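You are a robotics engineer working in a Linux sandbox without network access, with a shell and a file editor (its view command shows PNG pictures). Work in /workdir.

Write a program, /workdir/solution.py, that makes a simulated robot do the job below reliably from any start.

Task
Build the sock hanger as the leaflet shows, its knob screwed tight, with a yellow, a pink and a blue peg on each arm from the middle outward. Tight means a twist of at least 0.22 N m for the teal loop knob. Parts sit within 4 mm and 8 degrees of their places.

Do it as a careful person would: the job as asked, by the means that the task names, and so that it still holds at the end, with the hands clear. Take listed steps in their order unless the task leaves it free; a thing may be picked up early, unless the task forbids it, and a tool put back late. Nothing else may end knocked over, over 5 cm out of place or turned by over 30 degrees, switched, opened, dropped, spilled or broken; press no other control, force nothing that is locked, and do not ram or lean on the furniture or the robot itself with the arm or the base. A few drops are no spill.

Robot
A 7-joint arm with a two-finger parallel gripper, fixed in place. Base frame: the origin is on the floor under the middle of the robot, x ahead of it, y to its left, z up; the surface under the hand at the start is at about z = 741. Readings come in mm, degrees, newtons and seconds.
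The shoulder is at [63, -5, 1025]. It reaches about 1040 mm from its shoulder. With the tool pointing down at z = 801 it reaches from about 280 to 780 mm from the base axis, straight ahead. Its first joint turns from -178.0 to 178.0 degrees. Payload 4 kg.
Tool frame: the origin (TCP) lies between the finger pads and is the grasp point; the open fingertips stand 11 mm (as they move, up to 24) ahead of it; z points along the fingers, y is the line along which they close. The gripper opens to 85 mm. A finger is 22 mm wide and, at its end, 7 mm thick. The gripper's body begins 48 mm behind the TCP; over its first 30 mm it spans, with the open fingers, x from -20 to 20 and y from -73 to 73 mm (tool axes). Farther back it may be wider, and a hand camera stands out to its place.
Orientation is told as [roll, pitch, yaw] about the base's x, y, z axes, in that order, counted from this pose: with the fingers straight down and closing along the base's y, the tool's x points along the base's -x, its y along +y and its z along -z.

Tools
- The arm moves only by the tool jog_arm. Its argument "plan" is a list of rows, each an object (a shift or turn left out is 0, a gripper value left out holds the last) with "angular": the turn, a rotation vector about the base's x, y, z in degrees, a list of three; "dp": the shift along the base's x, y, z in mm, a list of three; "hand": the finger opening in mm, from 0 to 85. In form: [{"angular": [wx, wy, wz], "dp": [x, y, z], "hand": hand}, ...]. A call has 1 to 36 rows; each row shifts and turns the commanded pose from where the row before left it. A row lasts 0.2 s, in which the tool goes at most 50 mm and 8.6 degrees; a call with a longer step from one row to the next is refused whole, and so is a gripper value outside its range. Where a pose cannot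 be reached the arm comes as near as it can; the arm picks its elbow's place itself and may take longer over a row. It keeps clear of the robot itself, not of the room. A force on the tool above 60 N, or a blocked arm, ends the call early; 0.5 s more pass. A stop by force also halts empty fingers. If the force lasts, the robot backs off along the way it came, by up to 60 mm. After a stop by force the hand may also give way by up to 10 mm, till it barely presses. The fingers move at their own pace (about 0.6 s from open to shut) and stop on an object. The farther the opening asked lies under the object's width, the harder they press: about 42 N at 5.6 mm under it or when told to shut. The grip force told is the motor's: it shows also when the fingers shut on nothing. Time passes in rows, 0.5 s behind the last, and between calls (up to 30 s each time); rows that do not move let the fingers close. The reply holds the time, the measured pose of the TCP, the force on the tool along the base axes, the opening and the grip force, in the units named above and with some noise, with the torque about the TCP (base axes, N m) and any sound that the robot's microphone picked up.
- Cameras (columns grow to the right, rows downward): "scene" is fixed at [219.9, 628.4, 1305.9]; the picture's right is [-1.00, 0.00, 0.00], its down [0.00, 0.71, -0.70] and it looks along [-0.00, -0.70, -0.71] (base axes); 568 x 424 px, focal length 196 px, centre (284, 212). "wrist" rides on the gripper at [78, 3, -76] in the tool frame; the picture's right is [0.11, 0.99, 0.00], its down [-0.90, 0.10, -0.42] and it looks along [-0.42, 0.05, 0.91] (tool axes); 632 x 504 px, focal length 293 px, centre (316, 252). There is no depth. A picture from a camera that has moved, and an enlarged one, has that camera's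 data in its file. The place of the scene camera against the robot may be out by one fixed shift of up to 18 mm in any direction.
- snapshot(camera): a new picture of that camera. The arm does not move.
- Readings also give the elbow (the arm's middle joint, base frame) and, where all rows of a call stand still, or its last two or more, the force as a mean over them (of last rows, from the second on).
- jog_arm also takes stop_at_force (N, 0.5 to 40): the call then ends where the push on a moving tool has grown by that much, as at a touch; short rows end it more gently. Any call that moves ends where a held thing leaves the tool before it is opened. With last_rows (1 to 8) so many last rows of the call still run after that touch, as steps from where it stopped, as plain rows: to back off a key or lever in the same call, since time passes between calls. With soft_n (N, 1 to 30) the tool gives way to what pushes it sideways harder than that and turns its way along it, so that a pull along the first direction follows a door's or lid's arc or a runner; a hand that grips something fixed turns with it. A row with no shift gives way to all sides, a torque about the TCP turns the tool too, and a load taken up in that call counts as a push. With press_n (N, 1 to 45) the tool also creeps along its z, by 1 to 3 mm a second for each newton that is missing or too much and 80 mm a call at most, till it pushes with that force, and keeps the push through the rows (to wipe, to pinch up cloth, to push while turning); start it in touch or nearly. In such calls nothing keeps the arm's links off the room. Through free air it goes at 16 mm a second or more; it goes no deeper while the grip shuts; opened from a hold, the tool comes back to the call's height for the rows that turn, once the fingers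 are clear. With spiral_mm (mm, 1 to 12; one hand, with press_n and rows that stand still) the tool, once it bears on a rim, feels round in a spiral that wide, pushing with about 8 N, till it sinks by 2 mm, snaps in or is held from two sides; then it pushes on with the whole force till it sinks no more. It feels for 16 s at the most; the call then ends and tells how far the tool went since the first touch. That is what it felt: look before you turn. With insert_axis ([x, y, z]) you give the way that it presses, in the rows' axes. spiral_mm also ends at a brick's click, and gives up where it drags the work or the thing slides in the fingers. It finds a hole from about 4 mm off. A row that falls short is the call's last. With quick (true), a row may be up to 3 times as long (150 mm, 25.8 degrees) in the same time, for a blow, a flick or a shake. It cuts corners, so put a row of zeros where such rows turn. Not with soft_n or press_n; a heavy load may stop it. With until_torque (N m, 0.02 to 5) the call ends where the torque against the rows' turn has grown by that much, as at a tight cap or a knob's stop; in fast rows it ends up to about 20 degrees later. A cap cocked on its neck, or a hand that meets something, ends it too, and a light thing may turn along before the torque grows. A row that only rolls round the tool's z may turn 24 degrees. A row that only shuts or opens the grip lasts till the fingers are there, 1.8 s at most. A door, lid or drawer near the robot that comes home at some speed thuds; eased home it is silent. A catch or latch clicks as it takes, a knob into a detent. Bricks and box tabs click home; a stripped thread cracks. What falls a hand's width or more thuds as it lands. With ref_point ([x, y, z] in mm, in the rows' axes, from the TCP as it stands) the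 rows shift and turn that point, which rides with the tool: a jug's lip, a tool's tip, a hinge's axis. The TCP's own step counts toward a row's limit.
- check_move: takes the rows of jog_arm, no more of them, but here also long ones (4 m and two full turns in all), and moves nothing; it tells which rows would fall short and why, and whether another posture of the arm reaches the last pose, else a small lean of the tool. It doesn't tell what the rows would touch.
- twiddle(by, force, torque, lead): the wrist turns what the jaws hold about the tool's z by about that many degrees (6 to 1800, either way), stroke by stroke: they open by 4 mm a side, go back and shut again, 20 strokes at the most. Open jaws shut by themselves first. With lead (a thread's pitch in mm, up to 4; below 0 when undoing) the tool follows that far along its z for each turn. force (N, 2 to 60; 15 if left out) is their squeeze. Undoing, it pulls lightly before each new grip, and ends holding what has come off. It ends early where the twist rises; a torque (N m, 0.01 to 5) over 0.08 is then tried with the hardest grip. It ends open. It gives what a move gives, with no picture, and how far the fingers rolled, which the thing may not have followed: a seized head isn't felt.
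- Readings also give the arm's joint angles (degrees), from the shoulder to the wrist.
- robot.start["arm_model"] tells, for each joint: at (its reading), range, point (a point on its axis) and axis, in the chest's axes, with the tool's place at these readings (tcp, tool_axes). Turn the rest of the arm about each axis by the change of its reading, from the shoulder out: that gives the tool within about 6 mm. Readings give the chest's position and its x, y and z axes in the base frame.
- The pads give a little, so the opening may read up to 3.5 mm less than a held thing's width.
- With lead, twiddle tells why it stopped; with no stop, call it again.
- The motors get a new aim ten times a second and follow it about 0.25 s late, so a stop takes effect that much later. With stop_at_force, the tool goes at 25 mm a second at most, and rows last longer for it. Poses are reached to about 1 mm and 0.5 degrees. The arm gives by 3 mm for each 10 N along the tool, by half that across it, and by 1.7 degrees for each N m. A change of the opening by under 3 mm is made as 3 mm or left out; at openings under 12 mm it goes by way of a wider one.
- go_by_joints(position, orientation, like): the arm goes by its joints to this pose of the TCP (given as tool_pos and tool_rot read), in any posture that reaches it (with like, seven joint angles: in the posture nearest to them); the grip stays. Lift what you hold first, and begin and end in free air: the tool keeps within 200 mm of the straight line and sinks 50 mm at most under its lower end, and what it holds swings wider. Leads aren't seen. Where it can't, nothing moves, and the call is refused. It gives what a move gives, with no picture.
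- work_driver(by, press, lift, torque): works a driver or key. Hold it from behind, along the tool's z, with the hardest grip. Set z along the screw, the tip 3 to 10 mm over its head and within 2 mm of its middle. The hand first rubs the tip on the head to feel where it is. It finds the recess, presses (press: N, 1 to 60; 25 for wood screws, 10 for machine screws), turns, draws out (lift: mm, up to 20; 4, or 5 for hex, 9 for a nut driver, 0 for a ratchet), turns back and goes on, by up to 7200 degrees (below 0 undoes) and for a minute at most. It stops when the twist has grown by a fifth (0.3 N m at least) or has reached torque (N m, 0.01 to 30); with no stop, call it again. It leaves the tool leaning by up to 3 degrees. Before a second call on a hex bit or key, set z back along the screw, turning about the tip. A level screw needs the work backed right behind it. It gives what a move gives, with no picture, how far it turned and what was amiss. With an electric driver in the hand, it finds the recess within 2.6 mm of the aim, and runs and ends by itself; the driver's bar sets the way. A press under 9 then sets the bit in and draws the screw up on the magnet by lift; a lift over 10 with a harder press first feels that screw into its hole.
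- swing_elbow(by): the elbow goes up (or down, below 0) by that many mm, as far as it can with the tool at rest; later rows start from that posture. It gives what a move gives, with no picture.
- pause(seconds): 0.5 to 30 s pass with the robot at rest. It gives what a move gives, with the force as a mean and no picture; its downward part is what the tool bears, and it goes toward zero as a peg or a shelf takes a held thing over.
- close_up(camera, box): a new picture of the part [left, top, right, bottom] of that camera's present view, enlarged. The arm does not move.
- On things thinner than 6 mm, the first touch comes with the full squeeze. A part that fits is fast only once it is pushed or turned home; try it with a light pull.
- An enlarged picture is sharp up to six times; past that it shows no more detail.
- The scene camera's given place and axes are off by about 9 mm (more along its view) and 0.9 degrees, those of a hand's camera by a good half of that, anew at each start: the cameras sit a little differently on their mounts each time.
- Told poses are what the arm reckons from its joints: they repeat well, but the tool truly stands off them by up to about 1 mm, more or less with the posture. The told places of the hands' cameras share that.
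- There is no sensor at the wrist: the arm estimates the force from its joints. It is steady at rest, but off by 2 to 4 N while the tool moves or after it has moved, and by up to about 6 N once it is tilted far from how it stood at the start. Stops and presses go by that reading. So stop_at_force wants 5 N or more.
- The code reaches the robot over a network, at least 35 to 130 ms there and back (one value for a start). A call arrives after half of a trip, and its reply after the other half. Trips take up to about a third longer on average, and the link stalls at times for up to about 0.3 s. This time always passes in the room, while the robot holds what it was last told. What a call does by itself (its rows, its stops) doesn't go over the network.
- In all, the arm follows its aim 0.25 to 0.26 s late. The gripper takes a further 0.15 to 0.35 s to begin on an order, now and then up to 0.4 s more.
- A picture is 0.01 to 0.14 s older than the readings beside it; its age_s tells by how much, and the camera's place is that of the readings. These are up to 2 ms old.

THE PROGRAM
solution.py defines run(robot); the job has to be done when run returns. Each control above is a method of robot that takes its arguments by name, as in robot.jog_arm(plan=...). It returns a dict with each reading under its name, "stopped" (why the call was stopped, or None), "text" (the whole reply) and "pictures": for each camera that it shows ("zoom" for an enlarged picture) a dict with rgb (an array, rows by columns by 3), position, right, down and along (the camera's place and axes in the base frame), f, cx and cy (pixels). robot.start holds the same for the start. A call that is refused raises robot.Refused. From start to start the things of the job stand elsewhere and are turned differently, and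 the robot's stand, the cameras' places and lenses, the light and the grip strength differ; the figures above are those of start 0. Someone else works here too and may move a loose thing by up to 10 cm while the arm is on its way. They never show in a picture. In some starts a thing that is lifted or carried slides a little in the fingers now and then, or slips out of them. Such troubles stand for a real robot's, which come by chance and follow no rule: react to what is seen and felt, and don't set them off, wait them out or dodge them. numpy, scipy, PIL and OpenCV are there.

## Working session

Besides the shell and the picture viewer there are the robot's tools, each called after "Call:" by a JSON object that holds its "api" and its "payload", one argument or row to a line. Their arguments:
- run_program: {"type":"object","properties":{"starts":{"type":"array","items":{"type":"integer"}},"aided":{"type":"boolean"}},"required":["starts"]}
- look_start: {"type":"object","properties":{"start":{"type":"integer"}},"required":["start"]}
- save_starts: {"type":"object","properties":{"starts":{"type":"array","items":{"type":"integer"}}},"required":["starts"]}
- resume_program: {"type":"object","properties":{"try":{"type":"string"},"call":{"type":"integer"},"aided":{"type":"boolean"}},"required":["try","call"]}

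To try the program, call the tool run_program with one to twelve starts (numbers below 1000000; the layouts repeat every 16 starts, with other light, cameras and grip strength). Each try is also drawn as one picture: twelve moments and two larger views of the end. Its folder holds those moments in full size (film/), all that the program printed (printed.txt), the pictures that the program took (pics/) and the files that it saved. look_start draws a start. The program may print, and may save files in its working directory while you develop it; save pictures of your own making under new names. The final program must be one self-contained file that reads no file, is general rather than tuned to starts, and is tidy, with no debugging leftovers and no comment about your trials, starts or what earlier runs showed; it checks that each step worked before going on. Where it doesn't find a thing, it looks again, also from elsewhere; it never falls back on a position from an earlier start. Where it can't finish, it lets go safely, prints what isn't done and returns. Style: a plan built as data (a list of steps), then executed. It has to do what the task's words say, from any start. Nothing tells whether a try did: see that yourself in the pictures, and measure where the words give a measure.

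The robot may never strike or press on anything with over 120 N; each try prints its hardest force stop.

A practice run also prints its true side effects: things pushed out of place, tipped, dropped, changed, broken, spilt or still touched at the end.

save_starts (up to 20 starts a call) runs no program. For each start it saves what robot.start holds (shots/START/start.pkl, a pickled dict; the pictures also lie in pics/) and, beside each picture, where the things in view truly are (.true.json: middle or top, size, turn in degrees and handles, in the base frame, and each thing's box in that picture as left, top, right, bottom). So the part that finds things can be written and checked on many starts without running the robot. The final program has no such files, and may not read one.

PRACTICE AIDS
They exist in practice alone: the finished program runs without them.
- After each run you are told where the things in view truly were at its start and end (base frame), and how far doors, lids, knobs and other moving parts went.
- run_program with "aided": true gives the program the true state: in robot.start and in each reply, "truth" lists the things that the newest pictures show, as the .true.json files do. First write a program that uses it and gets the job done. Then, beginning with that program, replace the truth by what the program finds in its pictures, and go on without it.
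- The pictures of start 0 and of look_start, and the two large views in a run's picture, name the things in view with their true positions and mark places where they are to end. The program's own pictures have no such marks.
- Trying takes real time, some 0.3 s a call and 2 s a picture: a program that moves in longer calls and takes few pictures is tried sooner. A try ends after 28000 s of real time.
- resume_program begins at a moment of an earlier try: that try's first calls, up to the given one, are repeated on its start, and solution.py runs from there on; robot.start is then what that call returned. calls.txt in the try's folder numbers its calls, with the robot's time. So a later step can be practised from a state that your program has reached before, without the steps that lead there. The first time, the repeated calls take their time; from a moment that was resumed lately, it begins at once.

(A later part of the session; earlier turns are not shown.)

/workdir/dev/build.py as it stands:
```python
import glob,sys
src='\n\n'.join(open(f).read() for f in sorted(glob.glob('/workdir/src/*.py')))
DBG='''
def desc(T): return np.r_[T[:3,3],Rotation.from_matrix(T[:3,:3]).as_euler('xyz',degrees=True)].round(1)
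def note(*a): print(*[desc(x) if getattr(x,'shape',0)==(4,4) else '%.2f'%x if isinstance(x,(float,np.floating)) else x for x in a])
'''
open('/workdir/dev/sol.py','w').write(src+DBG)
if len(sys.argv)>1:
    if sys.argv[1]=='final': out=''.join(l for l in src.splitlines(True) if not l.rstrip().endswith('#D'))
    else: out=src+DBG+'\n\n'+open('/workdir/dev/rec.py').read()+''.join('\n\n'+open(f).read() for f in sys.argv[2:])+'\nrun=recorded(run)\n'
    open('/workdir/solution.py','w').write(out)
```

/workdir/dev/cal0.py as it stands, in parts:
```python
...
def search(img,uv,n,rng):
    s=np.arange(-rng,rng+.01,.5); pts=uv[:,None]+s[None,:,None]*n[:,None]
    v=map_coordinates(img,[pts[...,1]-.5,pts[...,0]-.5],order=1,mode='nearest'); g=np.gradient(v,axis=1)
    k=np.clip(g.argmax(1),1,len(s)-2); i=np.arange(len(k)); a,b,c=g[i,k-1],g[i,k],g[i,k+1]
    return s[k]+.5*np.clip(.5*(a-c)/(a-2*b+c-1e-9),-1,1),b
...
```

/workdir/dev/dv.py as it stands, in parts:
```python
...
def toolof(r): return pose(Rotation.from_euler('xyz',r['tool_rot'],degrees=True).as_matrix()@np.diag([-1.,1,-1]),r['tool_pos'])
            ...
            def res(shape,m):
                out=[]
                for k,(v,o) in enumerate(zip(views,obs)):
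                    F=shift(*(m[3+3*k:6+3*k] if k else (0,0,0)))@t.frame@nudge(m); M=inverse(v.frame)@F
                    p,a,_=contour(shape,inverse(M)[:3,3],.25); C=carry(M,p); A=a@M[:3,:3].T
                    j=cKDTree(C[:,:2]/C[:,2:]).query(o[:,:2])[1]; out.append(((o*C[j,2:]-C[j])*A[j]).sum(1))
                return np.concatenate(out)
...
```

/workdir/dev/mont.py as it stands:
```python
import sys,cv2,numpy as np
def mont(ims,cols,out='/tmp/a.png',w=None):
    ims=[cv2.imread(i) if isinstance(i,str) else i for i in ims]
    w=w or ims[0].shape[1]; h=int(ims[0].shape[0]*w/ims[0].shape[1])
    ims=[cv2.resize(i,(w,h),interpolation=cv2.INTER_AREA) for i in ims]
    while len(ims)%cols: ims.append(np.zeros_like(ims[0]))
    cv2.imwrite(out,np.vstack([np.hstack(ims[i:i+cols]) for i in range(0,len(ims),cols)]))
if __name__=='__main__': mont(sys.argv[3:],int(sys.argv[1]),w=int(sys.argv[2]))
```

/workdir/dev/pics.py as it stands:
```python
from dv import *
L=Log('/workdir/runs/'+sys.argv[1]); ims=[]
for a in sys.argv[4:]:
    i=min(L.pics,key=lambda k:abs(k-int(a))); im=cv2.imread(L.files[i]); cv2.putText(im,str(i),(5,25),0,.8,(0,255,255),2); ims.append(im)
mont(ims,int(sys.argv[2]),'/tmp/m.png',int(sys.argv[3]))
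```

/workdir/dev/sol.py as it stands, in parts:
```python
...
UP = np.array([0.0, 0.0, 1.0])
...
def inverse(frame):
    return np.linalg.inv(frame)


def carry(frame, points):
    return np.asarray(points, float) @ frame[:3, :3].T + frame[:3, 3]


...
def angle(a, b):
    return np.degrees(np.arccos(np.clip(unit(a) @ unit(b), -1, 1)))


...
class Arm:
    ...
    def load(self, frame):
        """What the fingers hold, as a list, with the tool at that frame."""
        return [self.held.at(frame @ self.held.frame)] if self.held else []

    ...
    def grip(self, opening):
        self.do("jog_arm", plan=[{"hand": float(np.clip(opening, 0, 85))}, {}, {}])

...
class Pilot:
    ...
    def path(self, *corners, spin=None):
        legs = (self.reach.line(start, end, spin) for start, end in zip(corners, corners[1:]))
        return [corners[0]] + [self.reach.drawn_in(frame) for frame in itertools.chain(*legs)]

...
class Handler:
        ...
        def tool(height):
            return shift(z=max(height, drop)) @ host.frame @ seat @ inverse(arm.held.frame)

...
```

View /tmp/m.png

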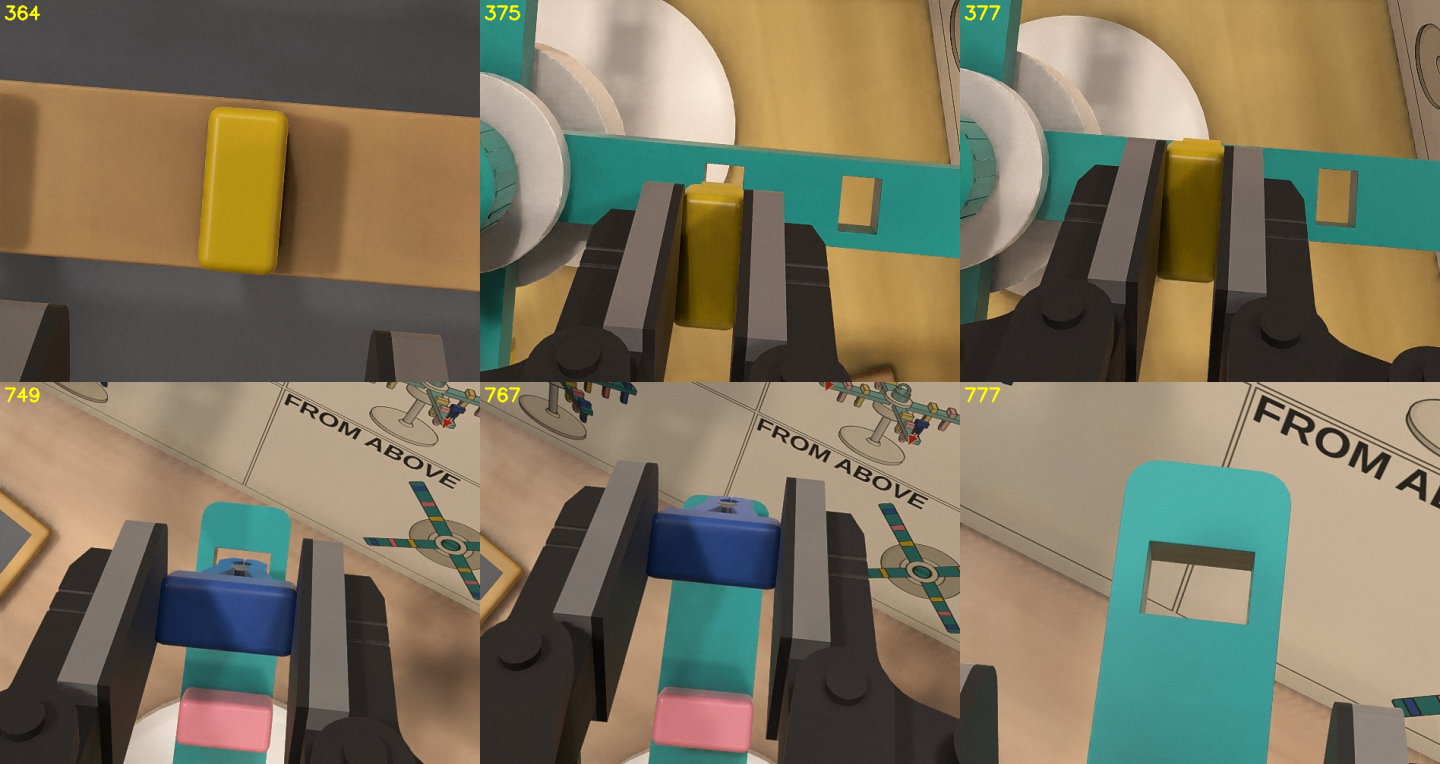

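```bash
cd /workdir && cat runs/019_start7/out.txt | grep -a -v -E "SAVED|host|lifted|sighting.* 0.00$| at [12][0-9]" | cut -c1-150 | sed -n 1,85p
```

```text
[5]   by joints [69.8, 24.1, -0.2, 45.9, 0.2, 100.2, 90.2] [70.   23.88  0.   46.37  0.   99.76 90.  ] None
[22]   by joints [9.9, -6.8, 3.1, 111.7, -35.2, 59.2, -50.9] [  6.58  -6.57   0.   111.37 -35.54  59.81 -50.97] None
[29]   by joints [70.5, -3.2, -2.8, 105.6, 36.8, 71.6, -141.9] [  73.74   -3.37    0.    105.8    36.96   71.72 -142.37] None
[37] rack [508.4 -62.1 748.4   0.   -0.1   7.3] 0.50 12
[42]   by joints [8.5, 40.1, -2.2, 54.7, -39.2, 99.4, 98.1] [  9.74  39.74   0.    55.11 -40.34  99.62  98.62] None
[45] stock arm [332.5 532.3 773.5   0.1  -0.1   7.4] 1.00
[45] stock arm [339.6 478.7 774.3   1.2  -0.1   7.5] 0.99
[45] stock arm [341.1 433.2 774.2  -0.7  -0.2   0.8] 0.99
[45] stock arm [348.9 383.3 774.1  -0.3  -0.1   3.5] 0.95
[45] stock cover [548.  527.  755.6   1.7  -1.7   4.4] 0.92
[45] stock knob [582.7 370.1 762.7 -54.9  86.5  60.6] 0.83
[45] scale 99.32 table 738.80 fix [-2.7 -3.7  8.6 -0.1 -0.4 -0. ]
[45] take arm [348.9 383.3 774.7  -0.3  -0.1   3.5] grip [ 50.1   0.   23.  180.   24.    0. ] 24.93 0.28 5
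[50]   hanger [ 0.   1.2 -0.   0.   0.  -0.3] 0.98
[52]   seen [-0.6 -0.5 -0.9 -0.5 -0.1 -0.1] 0.99
[57]   shut 25.20 [ 0.5  0.1  0.7 -0.1 -0.  -0. ] [1.49 0.17 2.76]
[61]   hanger [ 0. -0.  0.  0.  0. -0.] 0.00
[64]   by joints [-22.0, -9.8, 2.5, 93.8, -35.8, 94.7, 82.6] [-24.91  -9.81   0.    93.73 -36.21  94.92  82.73] None
[68]   hanger sought [-0. -0.  0.  0.  0. -0.] 0.00
[72]   hanger sought [-0. -0.  0.  0.  0. -0.] 0.00
[72] Trying again to set the four arms into the hub, as the stand is not in sight.
[74]   hanger [ 1.2  0.6  0.  -0.   0.   0.1] 1.00
[76]   held [-0.8 -0.3  0.   0.3  0.4  0.2] 0.88 25.20
[78]   held [-0.  -0.1  0.1 -0.1  0.1  0. ] 0.89 25.20
[80]   at 1 [ 0.5  0.4  0.9  0.   0.3 -0.2] [-0.3  -0.18 -0.07] False None
[85]   hanger [ 1.   0.8  0.  -0.   0.   0.2] 1.00
[90]   by joints [-18.3, 22.1, 0.5, 76.2, -37.4, 103.1, 108.8] [-18.49  22.09   0.    76.1  -37.33 103.03 108.33] None
[92]   sighting arm 2 [-0.5  3.  -0.3  0.2 -0.1 -2.4] 0.03
[119]   by joints [-2.0, -2.5, 7.0, 102.2, 0.0, 65.4, 31.1] [ -9.06  -2.36   0.   102.16  -0.34  65.21  31.29] None
[138]   by joints [-47.5, 37.1, -0.2, 56.3, -31.8, 111.2, 94.5] [-47.33  37.02   0.    56.59 -32.13 111.07  94.34] None
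[173]   by joints [31.2, 1.6, -14.2, 107.9, -38.0, 62.6, 81.8] [ 45.28   1.15   0.   108.3  -38.51  62.74  82.22] None
[192] take arm [332.2 532.7 774.6  -0.3  -0.1   7.3] grip [ 47.6   0.   22.3 180.  -12.  180. ] 24.93 0.07 10
[197]   hanger [ 0.1  0.6  0.  -0.   0.   0. ] 1.00
[198] Trying again to set the four arms into the hub, as the arm does not get where it is sent.
[199] Trying again to set the four arms into the hub, as the arm does not get where it is sent.
[202]   hanger [ 0.4  0.8  0.  -0.   0.   0.1] 1.00
[207]   by joints [-19.1, 22.0, -0.4, 76.3, -37.3, 103.0, 108.4] [-18.55  22.     0.    76.22 -37.3  103.05 108.42] None
[209]   sighting arm 2 [-0.3  0.3 -0.7 -0.  -0.4  0.1] 0.03
[216] stock arm [331.  542.9 774.5  -0.5   0.2   4. ] 0.95
[224] stock arm [390.  670.2 770.4   5.1  11.3  87.6] 0.53
[240]   by joints [11.5, 41.1, -2.4, 52.8, -39.6, 97.7, 94.6] [ 12.62  41.01   0.    52.74 -41.1   98.27  95.32] None
[263]   by joints [-47.5, 37.0, 0.1, 56.8, -32.2, 110.9, 94.4] [-47.33  37.02   0.    56.59 -32.13 111.07  94.34] None
[294]   by joints [55.1, 13.9, -69.3, 103.1, 51.5, 72.5, -92.3] [112.74   4.52   0.   104.69  38.35  62.11 -80.89] it found no way there; nothing move
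[301]   by joints [38.4, 55.2, -27.9, 24.0, -16.7, 118.1, 73.5] [ 43.67  52.92   0.    25.63 -38.1  120.32  79.82] None
[320]   by joints [-1.2, 57.7, -42.6, 21.6, -4.7, 117.4, 69.5] [  5.77  55.76   0.    19.61 -39.43 122.5   77.06] None
[323] take arm [330.1 542.6 774.8  -0.4   0.1   4.1] grip [ 47.6   0.   22.3 180.  -12.  180. ] 24.93 0.07 10
[328]   by joints [52.3, 51.7, -14.4, 18.2, 1.4, 117.8, 122.5] [ 54.64  51.97   0.    16.39 -10.38 119.31 124.9 ] None
[330]   hanger [ 0.3  0.7  0.  -0.   0.  -0.1] 1.00
[332]   seen [-1.2 -2.6  0.3  0.2  0.3  2. ] 0.07
[332] Trying again to set the four arms into the hub, as the arm is no longer where it was.
[335]   hanger [-0.1  0.6  0.  -0.   0.  -0. ] 1.00
[340]   by joints [-19.5, 21.8, -0.9, 76.5, -37.2, 102.7, 108.5] [-18.6   21.97   0.    76.27 -37.28 103.06 108.46] None
[342]   sighting arm 2 [-0.3  1.4 -0.3 -0.3 -0.3 -1.1] 0.02
[349] stock arm [391.3 549.3 762.4 -89.    0.6  95.7] 0.95
[349] stock arm [370.7 760.4 755.3  90.4  -4.4 -84.4] 0.84
[349] take arm [391.3 549.3 762.4 -89.    0.6  95.7] grip [ 42.3 -19.8   5.7  90.    0.  168. ] 11.32 1.07 10
[355]   seen [ 0.3  0.4 -0.1 -0.9  0.  -0.6] 1.00
[360]   shut 11.50 [ 0.  -0.3  0.3 -0.  -0.2 -0.5] [ 0.16 -0.35  1.21]
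[364]   hanger [-0. -0.  0. -0.  0. -0.] 0.00
[368]   by joints [84.7, -8.4, -2.0, 92.3, 35.6, 94.4, -82.0] [ 87.85  -8.49   0.    92.76  36.2   94.71 -83.04] None
[373]   by joints [-23.2, 24.8, -1.0, 61.7, -38.4, 114.5, 103.6] [-22.36  24.7    0.    61.69 -38.65 114.66 103.81] None
[375]   hanger sought [-0.1 -0.1  0.   0.  -0.   0.6] 0.99
[379]   held [ 0.6 -0.   0.1  0.1 -0.6  2.4] 0.84 11.50
[381]   held [ 1.2  2.4 -0.  -0.5  0.1 -2.3] 0.88 11.50
[386]   at 1 [-0.3 -0.5  0.9 -0.1  0.   0.2] [ 0.77 -2.44  0.62] False None
[389]   sighting arm 1 [-0.1 -1.1  0.9  0.2  2.2 -0. ] 0.94
[389] take arm [370.7 760.4 755.3  90.4  -4.4 -84.4] grip [ 50.3  20.4   5.7 -90.    0.  156. ] 11.32 1.28 10
[395]   seen [-0.1 -0.   0.1  0.  -0.4  0. ] 0.00
[395] Trying again to set the four arms into the hub, as the arm is no longer where it was.
[398]   hanger [ 0. -0. -0. -0.  0.  0.] 0.00
[403]   by joints [4.2, -0.7, -25.8, 66.9, -0.6, 98.7, 61.7] [30.86 -1.38  0.   67.6  -0.22 98.79 60.79] None
[405]   hanger sought [-1.2 -2.3  0.  -0.   0.   0.5] 0.96
[409]   sighting arm 2 [-0.1 -0.7 -0.1 -0.4  0.2  0.9] 0.02
[424] stock arm [327.1 610.4 748.7 179.8   0.    6.4] 0.74
[424] take arm [339.4 477.6 774.9  -0.5   0.1   7.5] grip [ 47.6   0.   22.3 180.  -12.  180. ] 24.93 0.07 5
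[428]   hanger [ 0.1  0.7  0.  -0.   0.   0.4] 0.99
[430]   seen [-0.5  0.3 -0.2  0.2  0.2  0. ] 1.00
[435]   shut 25.20 [-0.7  0.3 -0.4  0.2  0.  -0.4] [1.33 0.76 2.91]
[440]   hanger [ 0.1 -0.3  0.  -0.  -0.  -0. ] 0.94
[442]   held [ 0.3  0.3 -1.5 -0.  -0.3  0. ] 0.98 25.20
[444]   held [ 0.1  0.  -0.2  0.1 -0.1 -0. ] 0.98 25.20
[449]   at 1 [-0.1 -0.2  0.8 -0.1  0.   0.2] [1.37 1.3  0.63] False None
[452]   sighting arm 2 [ 0.2 -0.1 -0.5 -0.4  2.1 -0.7] 0.98
[452] take arm [340.7 433.8 775.   -1.1   0.1   0.8] grip [ 50.1   0.   23.  180.   24.    0. ] 24.93 0.28 10
[456]   hanger [-0.1  0.6 -0.   0.  -0.   0.4] 0.95
```

```bash
cd /workdir && cat > dev/slides.py <<'E'
from dv import *
import re
KEY={'arm':'hanger arm','cover':'cover','knob':'knob','yellow':'yellow','pink':'pink','blue':'blue'}
for d in sorted(sum((glob.glob('/workdir/runs/%s_start*'%r) for r in sys.argv[1:]),[])):
    L=pickle.load(open(d+'/log.pkl','rb')); out=[]; n=0
    takes=[(int(m[1]),m[2]) for m in re.finditer(r'\[(\d+)\] take (\w+)',open(d+'/out.txt').read())]
    for c,k in takes:
        last=None;tool=None;grip=None;res=[]
        for i in range(c,len(L)):
            name,kw,r=L[i]
            if 'tool_pos' in r and name!='close_up': tool=toolof(r)
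            h=[x['hand'] for x in kw.get('plan',[]) if 'hand' in x]
            if h and grip is not None: break
            if h and h[0]==0: grip=tool; t0=last
            if 'left the tool' in str(r.get('stopped')): res.append('SLIP@%d up%.0f'%(i,tool[2,3]-grip[2,3])); break
            ts=[t for t in r.get('truth') or () if KEY[k] in t['name']]
            if ts and tool is not None:
                t=min(ts,key=lambda t:np.linalg.norm(np.array(t['centre'])-carry(tool,(0,0,30 if grip is not None else 80))))
                if grip is None: last=t
                elif t0:
                    dd=carry(inverse(tool),t['centre'])-carry(inverse(grip),t0['centre'])
                    if np.linalg.norm(dd)<30:
                        exp=angle((tool@inverse(grip))[:3,2],UP); res.append((i,dd.round().astype(int).tolist(),int(t['tilt']-exp) if t0['tilt']<3 else None))
                        if len(res)>=3: break
        n+=bool(res)
        if any(isinstance(x,str) or np.linalg.norm(x[1])>2.9 or abs(x[2] or 0)>3 for x in res): out.append((k,res))
    print(os.path.basename(d),n,out)
E
python3 dev/slides.py 016 019 | cut -c1-700
```

```text
016_start0 18 []
016_start1 7 []
016_start4 5 []
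016_start6 6 []
019_start10 7 [('arm', [(93, [0, 0, 0], 0), (94, [0, 1, 0], 0), 'SLIP@95 up243']), ('arm', [(175, [-1, 2, -2], None), (176, [-1, 3, -2], None), (177, [-1, 3, -1], None)])]
019_start11 5 []
019_start12 5 []
019_start13 10 []
019_start14 5 []
019_start15 18 []
019_start2 6 [('arm', [(191, [0, -2, 0], 0), (192, [-1, -1, 0], 0), 'SLIP@193 up243']), ('arm', [(191, [0, -2, 0], 0), (192, [-1, -1, 0], 0), 'SLIP@193 up243'])]
019_start3 19 [('arm', [(57, [0, 0, 0], 0), (58, [3, -1, 2], 1), (59, [2, 0, 3], 1)]), ('arm', [(85, [1, -1, 0], 0), (86, [0, -1, -1], 0), (87, [0, 0, 3], 3)])]
019_start5 5 []
019_start7 7 [('arm', [(360, [-1, 3, -7], None), (361, [-1, 3, -7], None), (362, [-1, 3, -6], None)]), ('arm', [(360, [-1, 3, -7], None), (361, [-1, 3, -7], None), (362, [-1, 3, -6], None)]), ('arm', [(360, [-1, 3, -7], None), (361, [-1, 3, -7], None), (362, [-1, 3, -6], None)]), ('arm', [(463, [0, 1, 0], 0), (464, [0, 1, 0], 0), (465, [1, 1, 3], 1)])]
019_start8 20 []
019_start9 18 []
```

```bash
cd /workdir && python3 - <<'E'
import sys; sys.path.insert(0,'dev'); from ed import *
sub('dev/slides.py',"                        if len(res)>=3: break\n","                        res=res[-1:]\n")
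sub('dev/slides.py',"if h and grip is not None: break","if (h or 'stop_at_force' in kw) and grip is not None: break")
E
python3 dev/slides.py 016 019 | cut -c1-400; cat > dev/moves.py <<'E'
import pickle,glob,sys,os,numpy as np
for d in sorted(sum((glob.glob('/workdir/runs/%s_start*'%r) for r in sys.argv[1:]),[])):
    L=pickle.load(open(d+'/log.pkl','rb')); known=[]; out=[]; tool=None; held=False; lastrel=-9
    for i,(n,kw,r) in enumerate(L):
        if 'tool_pos' in r: tool=np.array(r['tool_pos'])
        h=[x['hand'] for x in kw.get('plan',[]) if 'hand' in x]
        if h: 
            if held and h[0]>0: lastrel=i
            held=h[0]==0
        prev=L[i-1][2].get('truth') or () if i else ()
        cur=r.get('truth') or ()
        for t in cur:
            c=np.array(t['centre']); same=[k for k in known if k[0]==t['name']]
            if not any(np.linalg.norm(k[1]-c)<6 for k in same):
                n_all=4 if ('peg' in t['name'] or 'hanger arm' in t['name']) else 1
                if len(same)>=n_all and not ((held or i-lastrel<3) and np.linalg.norm(c-tool)<90): out.append((i,round(r.get('time',0)),t['name'].split()[-1],t['centre'],t['yaw'],t['tilt'],'tool dist %.0f'%np.linalg.norm(c-tool)))
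                known.append((t['name'],c))
    print(os.path.basename(d)); [print('   ',*o) for o in out[:9]]
E
python3 dev/moves.py 016 019; python3 dev/pics.py 019_start7 4 400 52 61 68 72 76 96 98 197
```

```text
016_start0 18 []
016_start1 7 []
016_start4 5 [('arm', [(212, [1, -3, -1], 0)])]
016_start6 6 []
019_start10 7 [('arm', [(94, [0, 1, 0], 0), 'SLIP@95 up243']), ('arm', [(186, [-1, 3, -1], None)]), ('arm', [(233, [-1, -1, 4], None)])]
019_start11 5 []
019_start12 5 [('arm', [(89, [-1, 3, 0], 0)])]
019_start13 10 [('arm', [(150, [-4, -1, 2], 1)])]
019_start14 5 [('arm', [(61, [0, -3, 0], 0)])]
019_start15 18 []
019_start2 6 [('arm', [(192, [-1, -1, 0], 0), 'SLIP@193 up243']), ('arm', [(192, [-1, -1, 0], 0), 'SLIP@193 up243']), ('arm', [(255, [-1, -1, 3], None)])]
019_start3 19 [('arm', [(64, [2, -1, 3], 1)]), ('arm', [(91, [0, 0, 4], 3)]), ('pink', [(460, [1, -1, 3], 0)])]
019_start5 5 [('arm', [(74, [1, 0, 3], 0)]), ('arm', [(155, [3, -1, 2], None)])]
019_start7 7 [('arm', [(379, [0, 3, -2], None)]), ('arm', [(379, [0, 3, -2], None)]), ('arm', [(379, [0, 3, -2], None)]), ('arm', [(469, [0, 1, 3], 2)])]
019_start8 20 [('arm', [(166, [0, 3, 0], None)])]
019_start9 18 []
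016_start0
    210 479 knob [478.0, 185.0, 945.0] -176.0 0 tool dist 4
    403 842 peg [463.0, 256.0, 898.0] 102.0 1 tool dist 107
016_start1
    49 112 arm [547.0, 497.0, 778.0] 1.0 0 tool dist 92
    309 625 knob [524.0, 89.0, 962.0] -131.0 0 tool dist 5
    312 794 knob [524.0, 89.0, 956.0] -135.0 0 tool dist 4
    352 844 arm [588.0, 157.0, 906.0] 47.0 0 tool dist 109
016_start4
016_start6
    246 618 knob [378.0, 140.0, 930.0] -116.0 0 tool dist 5
019_start10
019_start11
    185 336 arm [556.0, 349.0, 897.0] 2.0 2 tool dist 105
019_start12
019_start13
    226 566 knob [618.0, 322.0, 947.0] 84.0 0 tool dist 6
    384 818 arm [638.0, 408.0, 900.0] 78.0 0 tool dist 129
    388 823 peg [635.0, 390.0, 899.0] 77.0 1 tool dist 114
    391 827 peg [700.0, 455.0, 754.0] 50.0 89 tool dist 250
019_start14
    76 166 arm [459.0, 570.0, 792.0] -12.0 180 tool dist 71
    116 236 arm [547.0, 285.0, 768.0] -53.0 171 tool dist 158
    172 330 arm [608.0, 404.0, 757.0] -53.0 178 tool dist 207
019_start15
    268 667 knob [637.0, 309.0, 945.0] -65.0 0 tool dist 5
    288 695 arm [561.0, 256.0, 896.0] -145.0 0 tool dist 107
    291 698 arm [713.0, 361.0, 896.0] 34.0 0 tool dist 107
    291 698 arm [689.0, 233.0, 896.0] -56.0 0 tool dist 107
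    291 698 arm [584.0, 384.0, 896.0] 125.0 0 tool dist 107
    309 721 arm [559.0, 262.0, 896.0] -149.0 0 tool dist 106
    311 723 arm [589.0, 388.0, 896.0] 122.0 0 tool dist 107
    316 730 arm [717.0, 356.0, 896.0] 30.0 0 tool dist 107
    318 733 arm [684.0, 229.0, 896.0] -60.0 0 tool dist 107
019_start2
    113 223 arm [639.0, 390.0, 763.0] -112.0 90 tool dist 164
    148 295 arm [563.0, 571.0, 768.0] 61.0 180 tool dist 125
    193 397 arm [557.0, 779.0, 763.0] 8.0 139 tool dist 297
    194 399 arm [556.0, 788.0, 754.0] -6.0 90 tool dist 309
019_start3
    292 677 knob [571.0, 193.0, 947.0] -93.0 0 tool dist 6
019_start5
019_start7
    198 455 arm [398.0, 548.0, 769.0] 4.0 0 tool dist 104
    198 455 arm [401.0, 526.0, 824.0] 74.0 88 tool dist 53
    331 762 arm [394.0, 619.0, 763.0] 12.0 149 tool dist 116
    331 762 arm [401.0, 537.0, 824.0] 82.0 87 tool dist 33
    333 764 arm [393.0, 619.0, 756.0] 6.0 180 tool dist 273
019_start8
    79 171 arm [528.0, 520.0, 781.0] -5.0 0 tool dist 90
    311 657 knob [514.0, 283.0, 959.0] -103.0 0 tool dist 4
019_start9
    204 373 arm [634.0, 158.0, 884.0] -15.0 2 tool dist 98
    246 601 knob [546.0, 180.0, 934.0] 119.0 0 tool dist 11
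```

View /tmp/m.png

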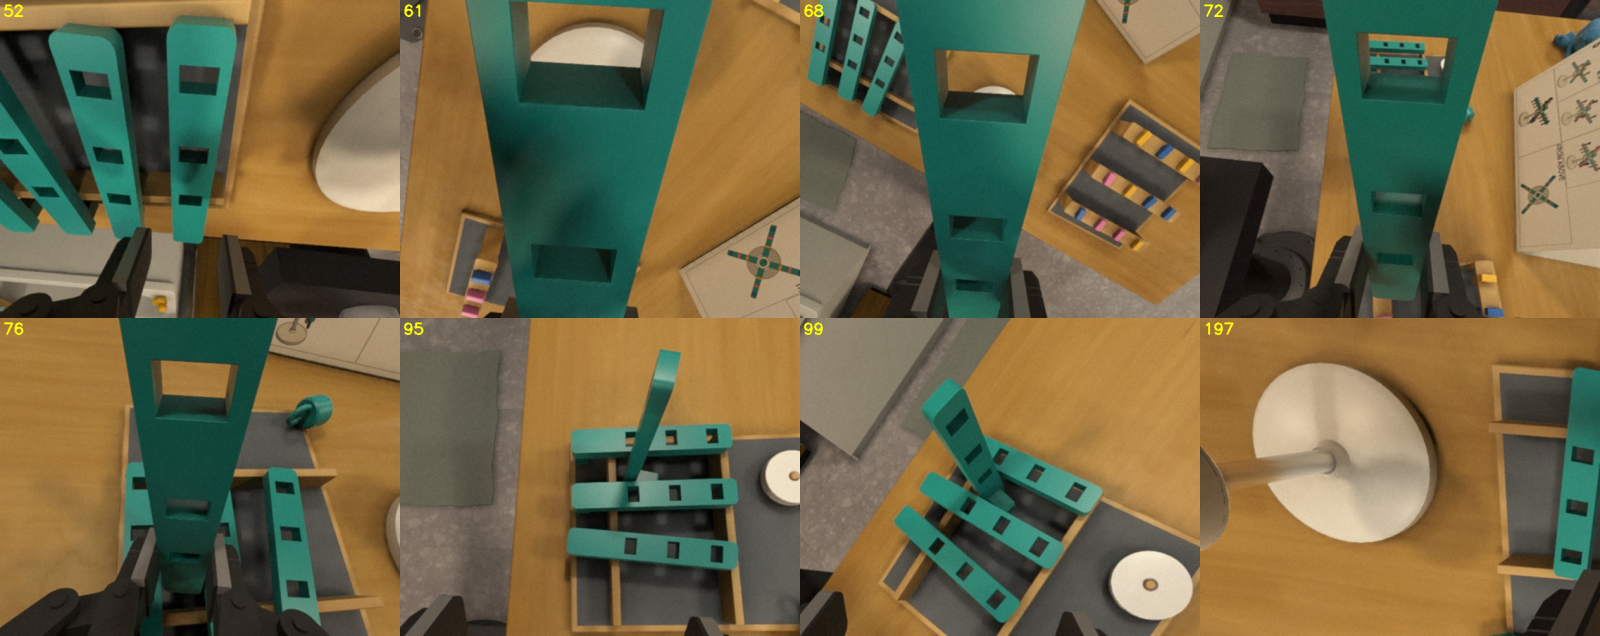

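```bash
cd /workdir && cat runs/019_start3/out.txt | grep -a -v -E "by joints|SAVED" | awk -F'[][]' '$2>=186 && $2<292' | grep -a -v -E "host|lifted"| cut -c1-150 | head -42; cat runs/019_start8/out.txt | grep -a -v -E "by joints|SAVED|lifted" | awk -F'[][]' '$2>=148 && $2<192' | cut -c1-150 | head -24; python3 - <<'E'
import pickle
L=pickle.load(open('/workdir/runs/019_start15/log.pkl','rb'))
for i in list(range(263,272))+list(range(272,345,6)):
    n,kw,r=L[i]
    if 'tool_rot' in r: print(i,n[:4],r['tool_pos'][2],r['tool_rot'][2],r['wrist_torque'][2],r['opening'],[(t['name'].split()[-1],t['centre'][2],t['yaw']) for t in r.get('truth') or () if 'knob' in t['name'] or 'stand' in t['name']],round(r['joint angles'][3]),round(r['joint angles'][6]),(r['stopped'] or '')[:80])
E
```

```text
[190]   seen [-0.4  0.3  0.2  0.2  1.7  3.2] 0.73
[195]   shut 32.30 [ 0.3  0.7 -0.1  0.3 -0.5  0.2] [-0.76  1.24  1.98]
[199]   hanger [ 0.9  0.9  0.   0.  -0.   0.3] 0.83
[201]   held [ 0.8  0.1 -0.1  0.5 -1.4  0.4] 0.75 32.10
[203]   held [ 0.  -0.  -0.  -0.1 -0.1  0.3] 0.74 32.10
[205]   at 8.88 [-0.1  0.1  8.8 -0.1 -0.  -0.2] [0.   0.81 0.71] False None
[206]   at 4.88 [-0.1  0.   8.4 -0.1 -0.1  0.4] [-1.16  0.02  5.84] False None
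[207]   creep stop (np.float64(7.336426143615811), np.float64(0.31652996718335397)) [-2.77  1.26  6.91] [-2.6  0.6  1.8] [-2.6, 0.6, 1.8]
[208]   creep stop (np.float64(7.343240717620897), np.float64(0.5746362735856112)) [-2.77  1.26  6.91] [-1.6  0.6  1.7] [-1.6, 0.6, 1.7]
[208]   at 1 [ 0.5 -0.3  8.4 -0.2 -0.5  0.2] [ 0.01 -0.64  0.63] True None
[210]   held [ 0.1  0.   0.  -0.  -0.1  0.2] 0.74 32.10
[212]   held [ 0.2  0.2 -0.   0.1 -0.   0.3] 0.77 32.10
[214]   at 8.88 [-0.2 -0.1  8.9 -0.2  0.1 -0.2] [ 0.21 -0.43 -0.41] False None
[215]   creep stop (np.float64(2.5636188286536292), np.float64(0.42278197814818896)) [ 0.23 -0.77  0.08] [-2.72 -1.25  5.88] [-0.3, -0.3, 2.4]
[215]   at 4.88 [-0.3 -0.1  7.5  0.2 -0.2  0.3] [-2.74 -0.91  5.39] True None
[217]   held [ 0.2  0.1  0.   0.1 -0.1  0.3] 0.75 32.10
[219]   held [ 0.   0.   0.  -0.1 -0.1  0.3] 0.79 32.10
[221]   at 8.88 [ 0.  -0.1  8.8  0.  -0.1 -0.3] [0.15 0.67 0.14] False None
[222]   at 4.88 [ 0.4 -0.1  8.4 -0.  -0.3  0.2] [-0.8   0.01  5.09] False None
[223]   creep stop (np.float64(7.088640215293556), np.float64(0.6859796914643851)) [-2.61  0.34  6.94] [-2.1  0.4  1.9] [-2.1, 0.4, 1.9]
[224]   creep stop (np.float64(7.30928090399646), np.float64(0.5571276962934815)) [-2.61  0.34  6.94] [-1.9  1.2  1. ] [-1.9, 1.2, 1.0]
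[224]   at 1 [ 0.8 -0.5  8.4 -0.1 -0.5  0.3] [-0.09  0.87 -0.85] True None
[225] Trying again to set the knob on the stud, as the knob does not go in.
[229]   held [ 0.2  0.1  0.  -0.1 -0.3  0.5] 0.70 32.10
[231]   held [-0.3  0.1  0.  -0.2  0.1  1. ] 0.82 32.10
[233]   at 1 [ 0.1 -0.1  1.5  0.1 -0.1  0.1] [-1.14  0.28  0.58] False None
[238]   hanger [-0. -0.  0.  0.  0. -0.] 0.00
[242]   hanger sought [-1.9 -1.   0.   0.   0.  -0.3] 0.90
[246]   sighting knob [ 0.8  0.4 -0.3  0.1 -0.2 -0. ] 0.00
[253] stock knob [504.8 484.  756.1  -0.9   0.4  63.4] 0.80
[253] take knob [504.8 484.  756.8  -0.9   0.4  63.4] grip [  0.   0.  27. 180.   0.  -0.] 32.32 0.00 10
[257]   hanger [-1.1  0.1  0.   0.   0.  -0.1] 0.97
[259]   seen [ 0.8  0.6 -0.2  1.  -1.  -0.1] 0.81
[264]   shut 32.10 [-0.1 -0.2 -0.4 -0.  -0.  -0.1] [ 0.03 -1.1   0.06]
[268]   hanger [ 0.1 -0.3 -0.  -0.   0.   0. ] 0.87
[270]   held [-1.3 -0.4 -0.7 -0.4  0.4 -0. ] 0.63 31.60
[272]   held [-0.1  0.1 -0.1  0.7  0.3  0. ] 0.74 31.60
[274]   at 8.88 [ 0.9 -0.7  8.3 -0.3  0.3 -0.2] [-0.91  0.3   0.57] False None
[275]   at 4.88 [-0.5  0.3  6.6  0.1 -0.2  0.3] [-1.81 -1.11  2.8 ] False None
[276]   at 1 [-1.1 -0.2  1.5  0.   0.1 -0.2] [-2.62 -1.05  5.14] False None
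[279]   sighting knob [-1.   0.1  1.3  0.   0.1  0.3] 0.73
[283]   hanger [ 0.   0.4  0.  -0.   0.   0.2] 0.85
[150]   sighting arm 3 [ 0.9 -0.1 -0.1 -0.1  2.1 -0.4] 0.97
[150] take arm [453.8 675.6 790.   -0.2   3.4  -8.2] grip [  52.8   -4.4   22.2 -167.9  -34.4   -6.9] 25.91 1.85 10
[155]   seen [ 0.1  0.1 -0.9  0.6  0.1 -0. ] 0.96
[160]   shut 27.20 [ 0.7  0.2 -0.5 -0.2  0.1 -0.6] [-1.11  2.26 -0.53]
[164]   hanger [ 0.7 -0.4 -0.   0.  -0.   0.1] 0.82
[166]   held [-0.6 -0.7  0.3  0.8  0.9  0.1] 0.96 27.20
[166]   host [-1.3 -0.4  0.  -0.   0.  -0.2] 0.43
[168]   held [ 0.   0.1 -0.3  0.3 -0.1 -0. ] 0.96 27.20
[168]   host [ 0.  0.  0.  0.  0. -0.] 0.00
[170]   at 24.85 [ 0.2  1.2 24.8  0.  -0.1 -0.2] [2.51 0.54 0.3 ] False None
[171]   at 20.85 [ 0.3 -2.4 20.9 -0.7  0.1  0.4] [-0.03  0.46 -1.77] False None
[172]   at 15.85 [ 0.4 -2.4 16.7  0.   0.3 -0.2] [-0.04 -4.29 -1.71] False None
[173]   creep stop (np.float64(13.105111091026892), np.float64(0.6462942483601402)) [-0.75 -4.46 -0.29] [-1.9  0.2 -0.8] [-1.9, 0.2, -0.8]
[174]   creep stop (np.float64(12.278953252904152), np.float64(0.5293681355051786)) [-0.75 -4.46 -0.29] [ 2.9 -1.   2. ] [2.9, -1.0, 2.0]
[174]   at 1 [ 1.6 -2.3 13.1 -0.   0.2 -0.5] [ 3.61 -0.83  0.58] True None
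[176]   held [-0.2 -1.7  5.   1.3  5.7  1.3] 0.91 26.00
[176]   host [ 0.  0.  0.  0.  0. -0.] 0.00
[178]   held [-0.1  0.1  0.1  0.4  0.1  0. ] 0.93 26.00
[178]   host [ 0.  0.  0.  0.  0. -0.] 0.00
[180]   at 24.85 [ 0.7 -0.2 25.  -0.1 -0.1  0. ] [0.13 1.8  0.06] False None
[181]   at 20.85 [-0.1  0.  22.9 -0.   0.1  0. ] [1.47 0.28 4.4 ] False None
[182]   at 15.85 [ 1.3  0.1 18.9  0.5 -0.1 -0. ] [ 3.81 -1.79  7.76] True None
[184]   held [-0.1 -0.7  4.8  0.4  4.7  0.7] 0.95 25.70
[184]   host [ 0.  0.  0.  0.  0. -0.] 0.00
263 jog_ 971.8 -95.3 0.02 53.3 [('stand', 838.0, 83.0), ('knob', 951.0, 49.0)] 34 50 
264 jog_ 958.8 -94.9 0.0 53.3 [('stand', 838.0, 83.0), ('knob', 951.0, 49.0)] 36 49 
265 jog_ 954.6 -94.9 -0.05 53.3 [('stand', 838.0, 83.0), ('knob', 951.0, 49.0)] 36 49 
266 twid 952.1 85.0 -0.04 48.7 [('stand', 838.0, 83.0), ('knob', 949.0, 50.0)] 39 -119 
267 twid 950.2 83.3 -0.14 49.7 [('stand', 838.0, 83.0), ('knob', 947.0, 51.0)] 39 -120 
268 twid 949.8 -153.6 -0.08 48.7 [('stand', 838.0, 83.0), ('knob', 945.0, -65.0)] 39 -3 the twist at the wrist rose to the torque asked for
269 jog_ 949.8 -95.0 -0.12 48.7 [('stand', 838.0, 83.0), ('knob', 945.0, -65.0)] 38 52 
270 jog_ 949.9 -95.0 -0.15 32.9 [('stand', 838.0, 83.0), ('knob', 945.0, -65.0)] 38 52 
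271 jog_ 949.9 -96.9 -0.02 32.9 [('stand', 838.0, 83.0), ('knob', 945.0, -67.0)] 38 50 
272 jog_ 949.9 -98.7 0.07 32.9 [('stand', 838.0, 83.0), ('knob', 945.0, -68.0)] 38 49 
278 jog_ 950.0 -110.8 -0.01 33.1 [('stand', 838.0, 82.0), ('knob', 945.0, -71.0)] 38 37 
284 jog_ 949.9 -122.8 -0.03 33.1 [('stand', 838.0, 81.0), ('knob', 945.0, -77.0)] 38 26 
290 jog_ 950.0 -134.9 0.17 32.9 [('stand', 838.0, 80.0), ('knob', 945.0, -73.0)] 38 15 
296 jog_ 949.8 -147.0 -0.01 33.1 [('stand', 838.0, 79.0), ('knob', 945.0, -68.0)] 38 3 
302 jog_ 949.9 -158.9 0.0 32.9 [('stand', 838.0, 79.0), ('knob', 945.0, -69.0)] 38 -8 
308 jog_ 950.1 -170.6 -0.05 33.1 [('stand', 838.0, 77.0), ('knob', 945.0, -71.0)] 38 -19 
314 jog_ 950.2 177.2 -0.18 32.4 [('stand', 838.0, 76.0), ('knob', 945.0, -60.0)] 38 -31 
320 jog_ 950.2 165.1 0.03 32.9 [('stand', 838.0, 75.0), ('knob', 945.0, -76.0)] 37 -42 
326 jog_ 950.2 153.3 0.18 32.9 [('stand', 838.0, 76.0), ('knob', 945.0, -89.0)] 38 -53 
332 jog_ 950.2 141.4 0.23 32.9 [('stand', 838.0, 75.0), ('knob', 945.0, -99.0)] 38 -64 
338 jog_ 950.3 129.8 0.34 32.4 [('stand', 838.0, 75.0), ('knob', 945.0, -109.0)] 38 -75 
344 jog_ 1004.5 121.1 0.01 43.7 [('stand', 838.0, 74.0), ('knob', 945.0, -115.0)] 28 -84 
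```

```bash
cd /workdir && cat runs/019_start7/out.txt | grep -a -v -E "by joints|SAVED|lifted" | awk -F'[][]' '$2>=452 && $2<482' | cut -c1-150 | tail -12; python3 - <<'E'
import pickle,re,glob,numpy as np
L=pickle.load(open('/workdir/runs/019_start7/log.pkl','rb'))
last=None
for i in range(385,len(L)):
    T=[(t['centre'],t['tilt']) for t in L[i][2].get('truth') or () if 'hanger arm' in t['name'] and 880<t['centre'][2]<910]
    if T and T!=last and len(T)>=len(last or ()): print(i,L[i][0],T); last=T
# shortfall statistics
np.set_printoptions(precision=1,suppress=True,linewidth=200)
S={}
for f in glob.glob('/workdir/runs/019_start*/out.txt'):
    k=None
    for l in open(f):
        m=re.search(r'take (\w+)',l)
        if m: k='peg' if m[1] in('yellow','pink','blue') else m[1]; n=0
        if ' held ' in l: n=0
        m=re.search(r' at ([\d.]+) \[([^\]]*)\] \[([^\]]*)\]',l)
        if m:
            p=np.array(m[2].split(),float); S.setdefault((k,n),[]).append((p[2]-float(m[1]),np.hypot(*p[:2]),float(m[3].split()[2]))); n+=1
for k in sorted(S):
    a=np.array(S[k]); print(k,len(a),'short',np.percentile(a[:,0],[5,50,75,90]),np.sort(a[:,0])[-6:],'lat',np.sort(a[:,1])[-3:],'F',np.percentile(a[:,2],[50,90]))
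E
```

```text
[469]   held [ 0.1 -0.1  0.4  0.2  2.4  0. ] 0.91 24.70
[469]   host [-0.3 -1.  -0.  -0.   0.   0.2] 0.93
[471]   held [-0.9 -0.3 -0.4 -0.5  0.1  0.1] 0.95 24.70
[471]   host [-0.1 -0.2 -0.   0.   0.   0.1] 0.95
[473]   at 23.94 [-0.4 -0.  23.2 -0.3  0.2  0. ] [-0.12 -0.3   0.19] False None
[474]   at 19.94 [-0.3 -0.1 20.9  0.4  0.3 -0.1] [-1.35  1.37  1.91] False None
[475]   at 14.94 [ 1.   0.  17.4 -0.   0.4  0.1] [-2.06  0.6   5.86] False None
[476]   creep stop (np.float64(6.743329106424711), np.float64(0.4026492490299329)) [-1.71  1.07  5.76] [-1.   1.6  0.7] [-1.0, 1.6, 0.7]
[477]   creep stop (np.float64(6.549827158337418), np.float64(0.478072893947898)) [-1.71  1.07  5.76] [-0.9  1.4  0.9] [-0.9, 1.4, 0.9]
[477]   at 1 [ 0.5 -0.4  7.4 -0.4 -0.1 -0.3] [-1.25  0.93  1.  ] True None
[480]   sighting arm 4 [ 0.4  0.2 11.8 -1.1  5.5 -0.7] 0.98
[480] Trying again to set the four arms into the hub, as the part is out of the hand's reach.
385 jog_arm [([519.0, 275.0, 907.0], 0)]
386 jog_arm [([519.0, 275.0, 893.0], 0)]
387 jog_arm [([520.0, 273.0, 890.0], 2)]
448 jog_arm [([397.0, 312.0, 909.0], 0), ([520.0, 273.0, 890.0], 2)]
449 jog_arm [([397.0, 312.0, 894.0], 0), ([520.0, 273.0, 890.0], 2)]
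450 jog_arm [([398.0, 312.0, 890.0], 2), ([520.0, 273.0, 890.0], 2)]
475 jog_arm [([398.0, 312.0, 890.0], 2), ([481.0, 150.0, 908.0], 5), ([520.0, 273.0, 890.0], 2)]
476 jog_arm [([398.0, 312.0, 890.0], 2), ([480.0, 150.0, 899.0], 5), ([520.0, 273.0, 890.0], 2)]
('arm', 0) 55 short [-0.9 -0.1  0.3  0.5] [0.5 0.5 0.5 0.7 0.7 1. ] lat [1.2 1.3 1.4] F [-0.1  0.7]
('arm', 1) 51 short [-1.   0.2  0.6  1.1] [1.1 1.4 1.5 2.  2.  2.3] lat [1.  1.2 2.4] F [0.4 1.9]
('arm', 2) 51 short [-1.4 -0.1  0.5  1.8] [1.8 1.9 2.5 3.  3.1 4.8] lat [1.8 2.  2.4] F [0.2 4.5]
('arm', 3) 48 short [-0.8  0.1  0.7  2. ] [ 2.   2.1  6.4  6.8  7.3 12.1] lat [1.8 2.8 3.6] F [0.7 3.4]
('cover', 0) 9 short [-0.3 -0.1  0.2  0.3] [-0.2 -0.1 -0.1  0.2  0.3  0.5] lat [0.6 0.8 1.1] F [0.2 0.8]
('cover', 1) 9 short [-0.8  0.   0.4  0.4] [-0.   0.   0.3  0.4  0.4  0.7] lat [0.6 0.6 0.9] F [0.3 1.1]
('cover', 2) 9 short [-0.5  0.3  0.8  1.1] [-0.1  0.3  0.3  0.8  1.1  1.4] lat [0.5 0.8 1.1] F [0.9 1.9]
('cover', 3) 9 short [0.7 1.2 1.3 1.7] [1.2 1.2 1.3 1.3 1.6 1.9] lat [0.5 0.8 0.9] F [2.6 3.5]
('knob', 0) 9 short [-0.4 -0.   0.   0.4] [-0.1 -0.   0.   0.   0.4  0.5] lat [0.8 0.8 1.1] F [0.1 0.6]
('knob', 1) 8 short [-0.5  1.7  2.8  3.5] [-0.   1.6  1.7  2.6  3.5  3.5] lat [0.4 0.6 1.1] F [3.3 5.5]
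('knob', 2) 7 short [-1.1  0.5  4.   7.4] [0.2 0.3 0.5 0.5 7.4 7.4] lat [0.8 0.9 1.1] F [0.6 3.2]
('peg', 0) 54 short [-0.6 -0.   0.2  0.4] [0.4 0.4 0.4 0.5 0.8 0.9] lat [1.5 1.6 1.8] F [-0.1  0.8]
('peg', 1) 54 short [-0.7 -0.1  0.3  0.5] [0.5 0.6 0.8 1.  1.  1. ] lat [1.4 1.6 1.8] F [-0.1  1.2]
('peg', 2) 54 short [-0.6  0.1  0.4  0.7] [0.7 0.8 0.9 4.8 5.1 5.3] lat [1.1 1.4 1.5] F [-0.1  1.8]
('peg', 3) 52 short [-0.1  1.2  2.   2.5] [2.5 2.8 3.6 3.7 3.9 4.9] lat [1.2 1.2 6.4] F [3.5 5. ]
```

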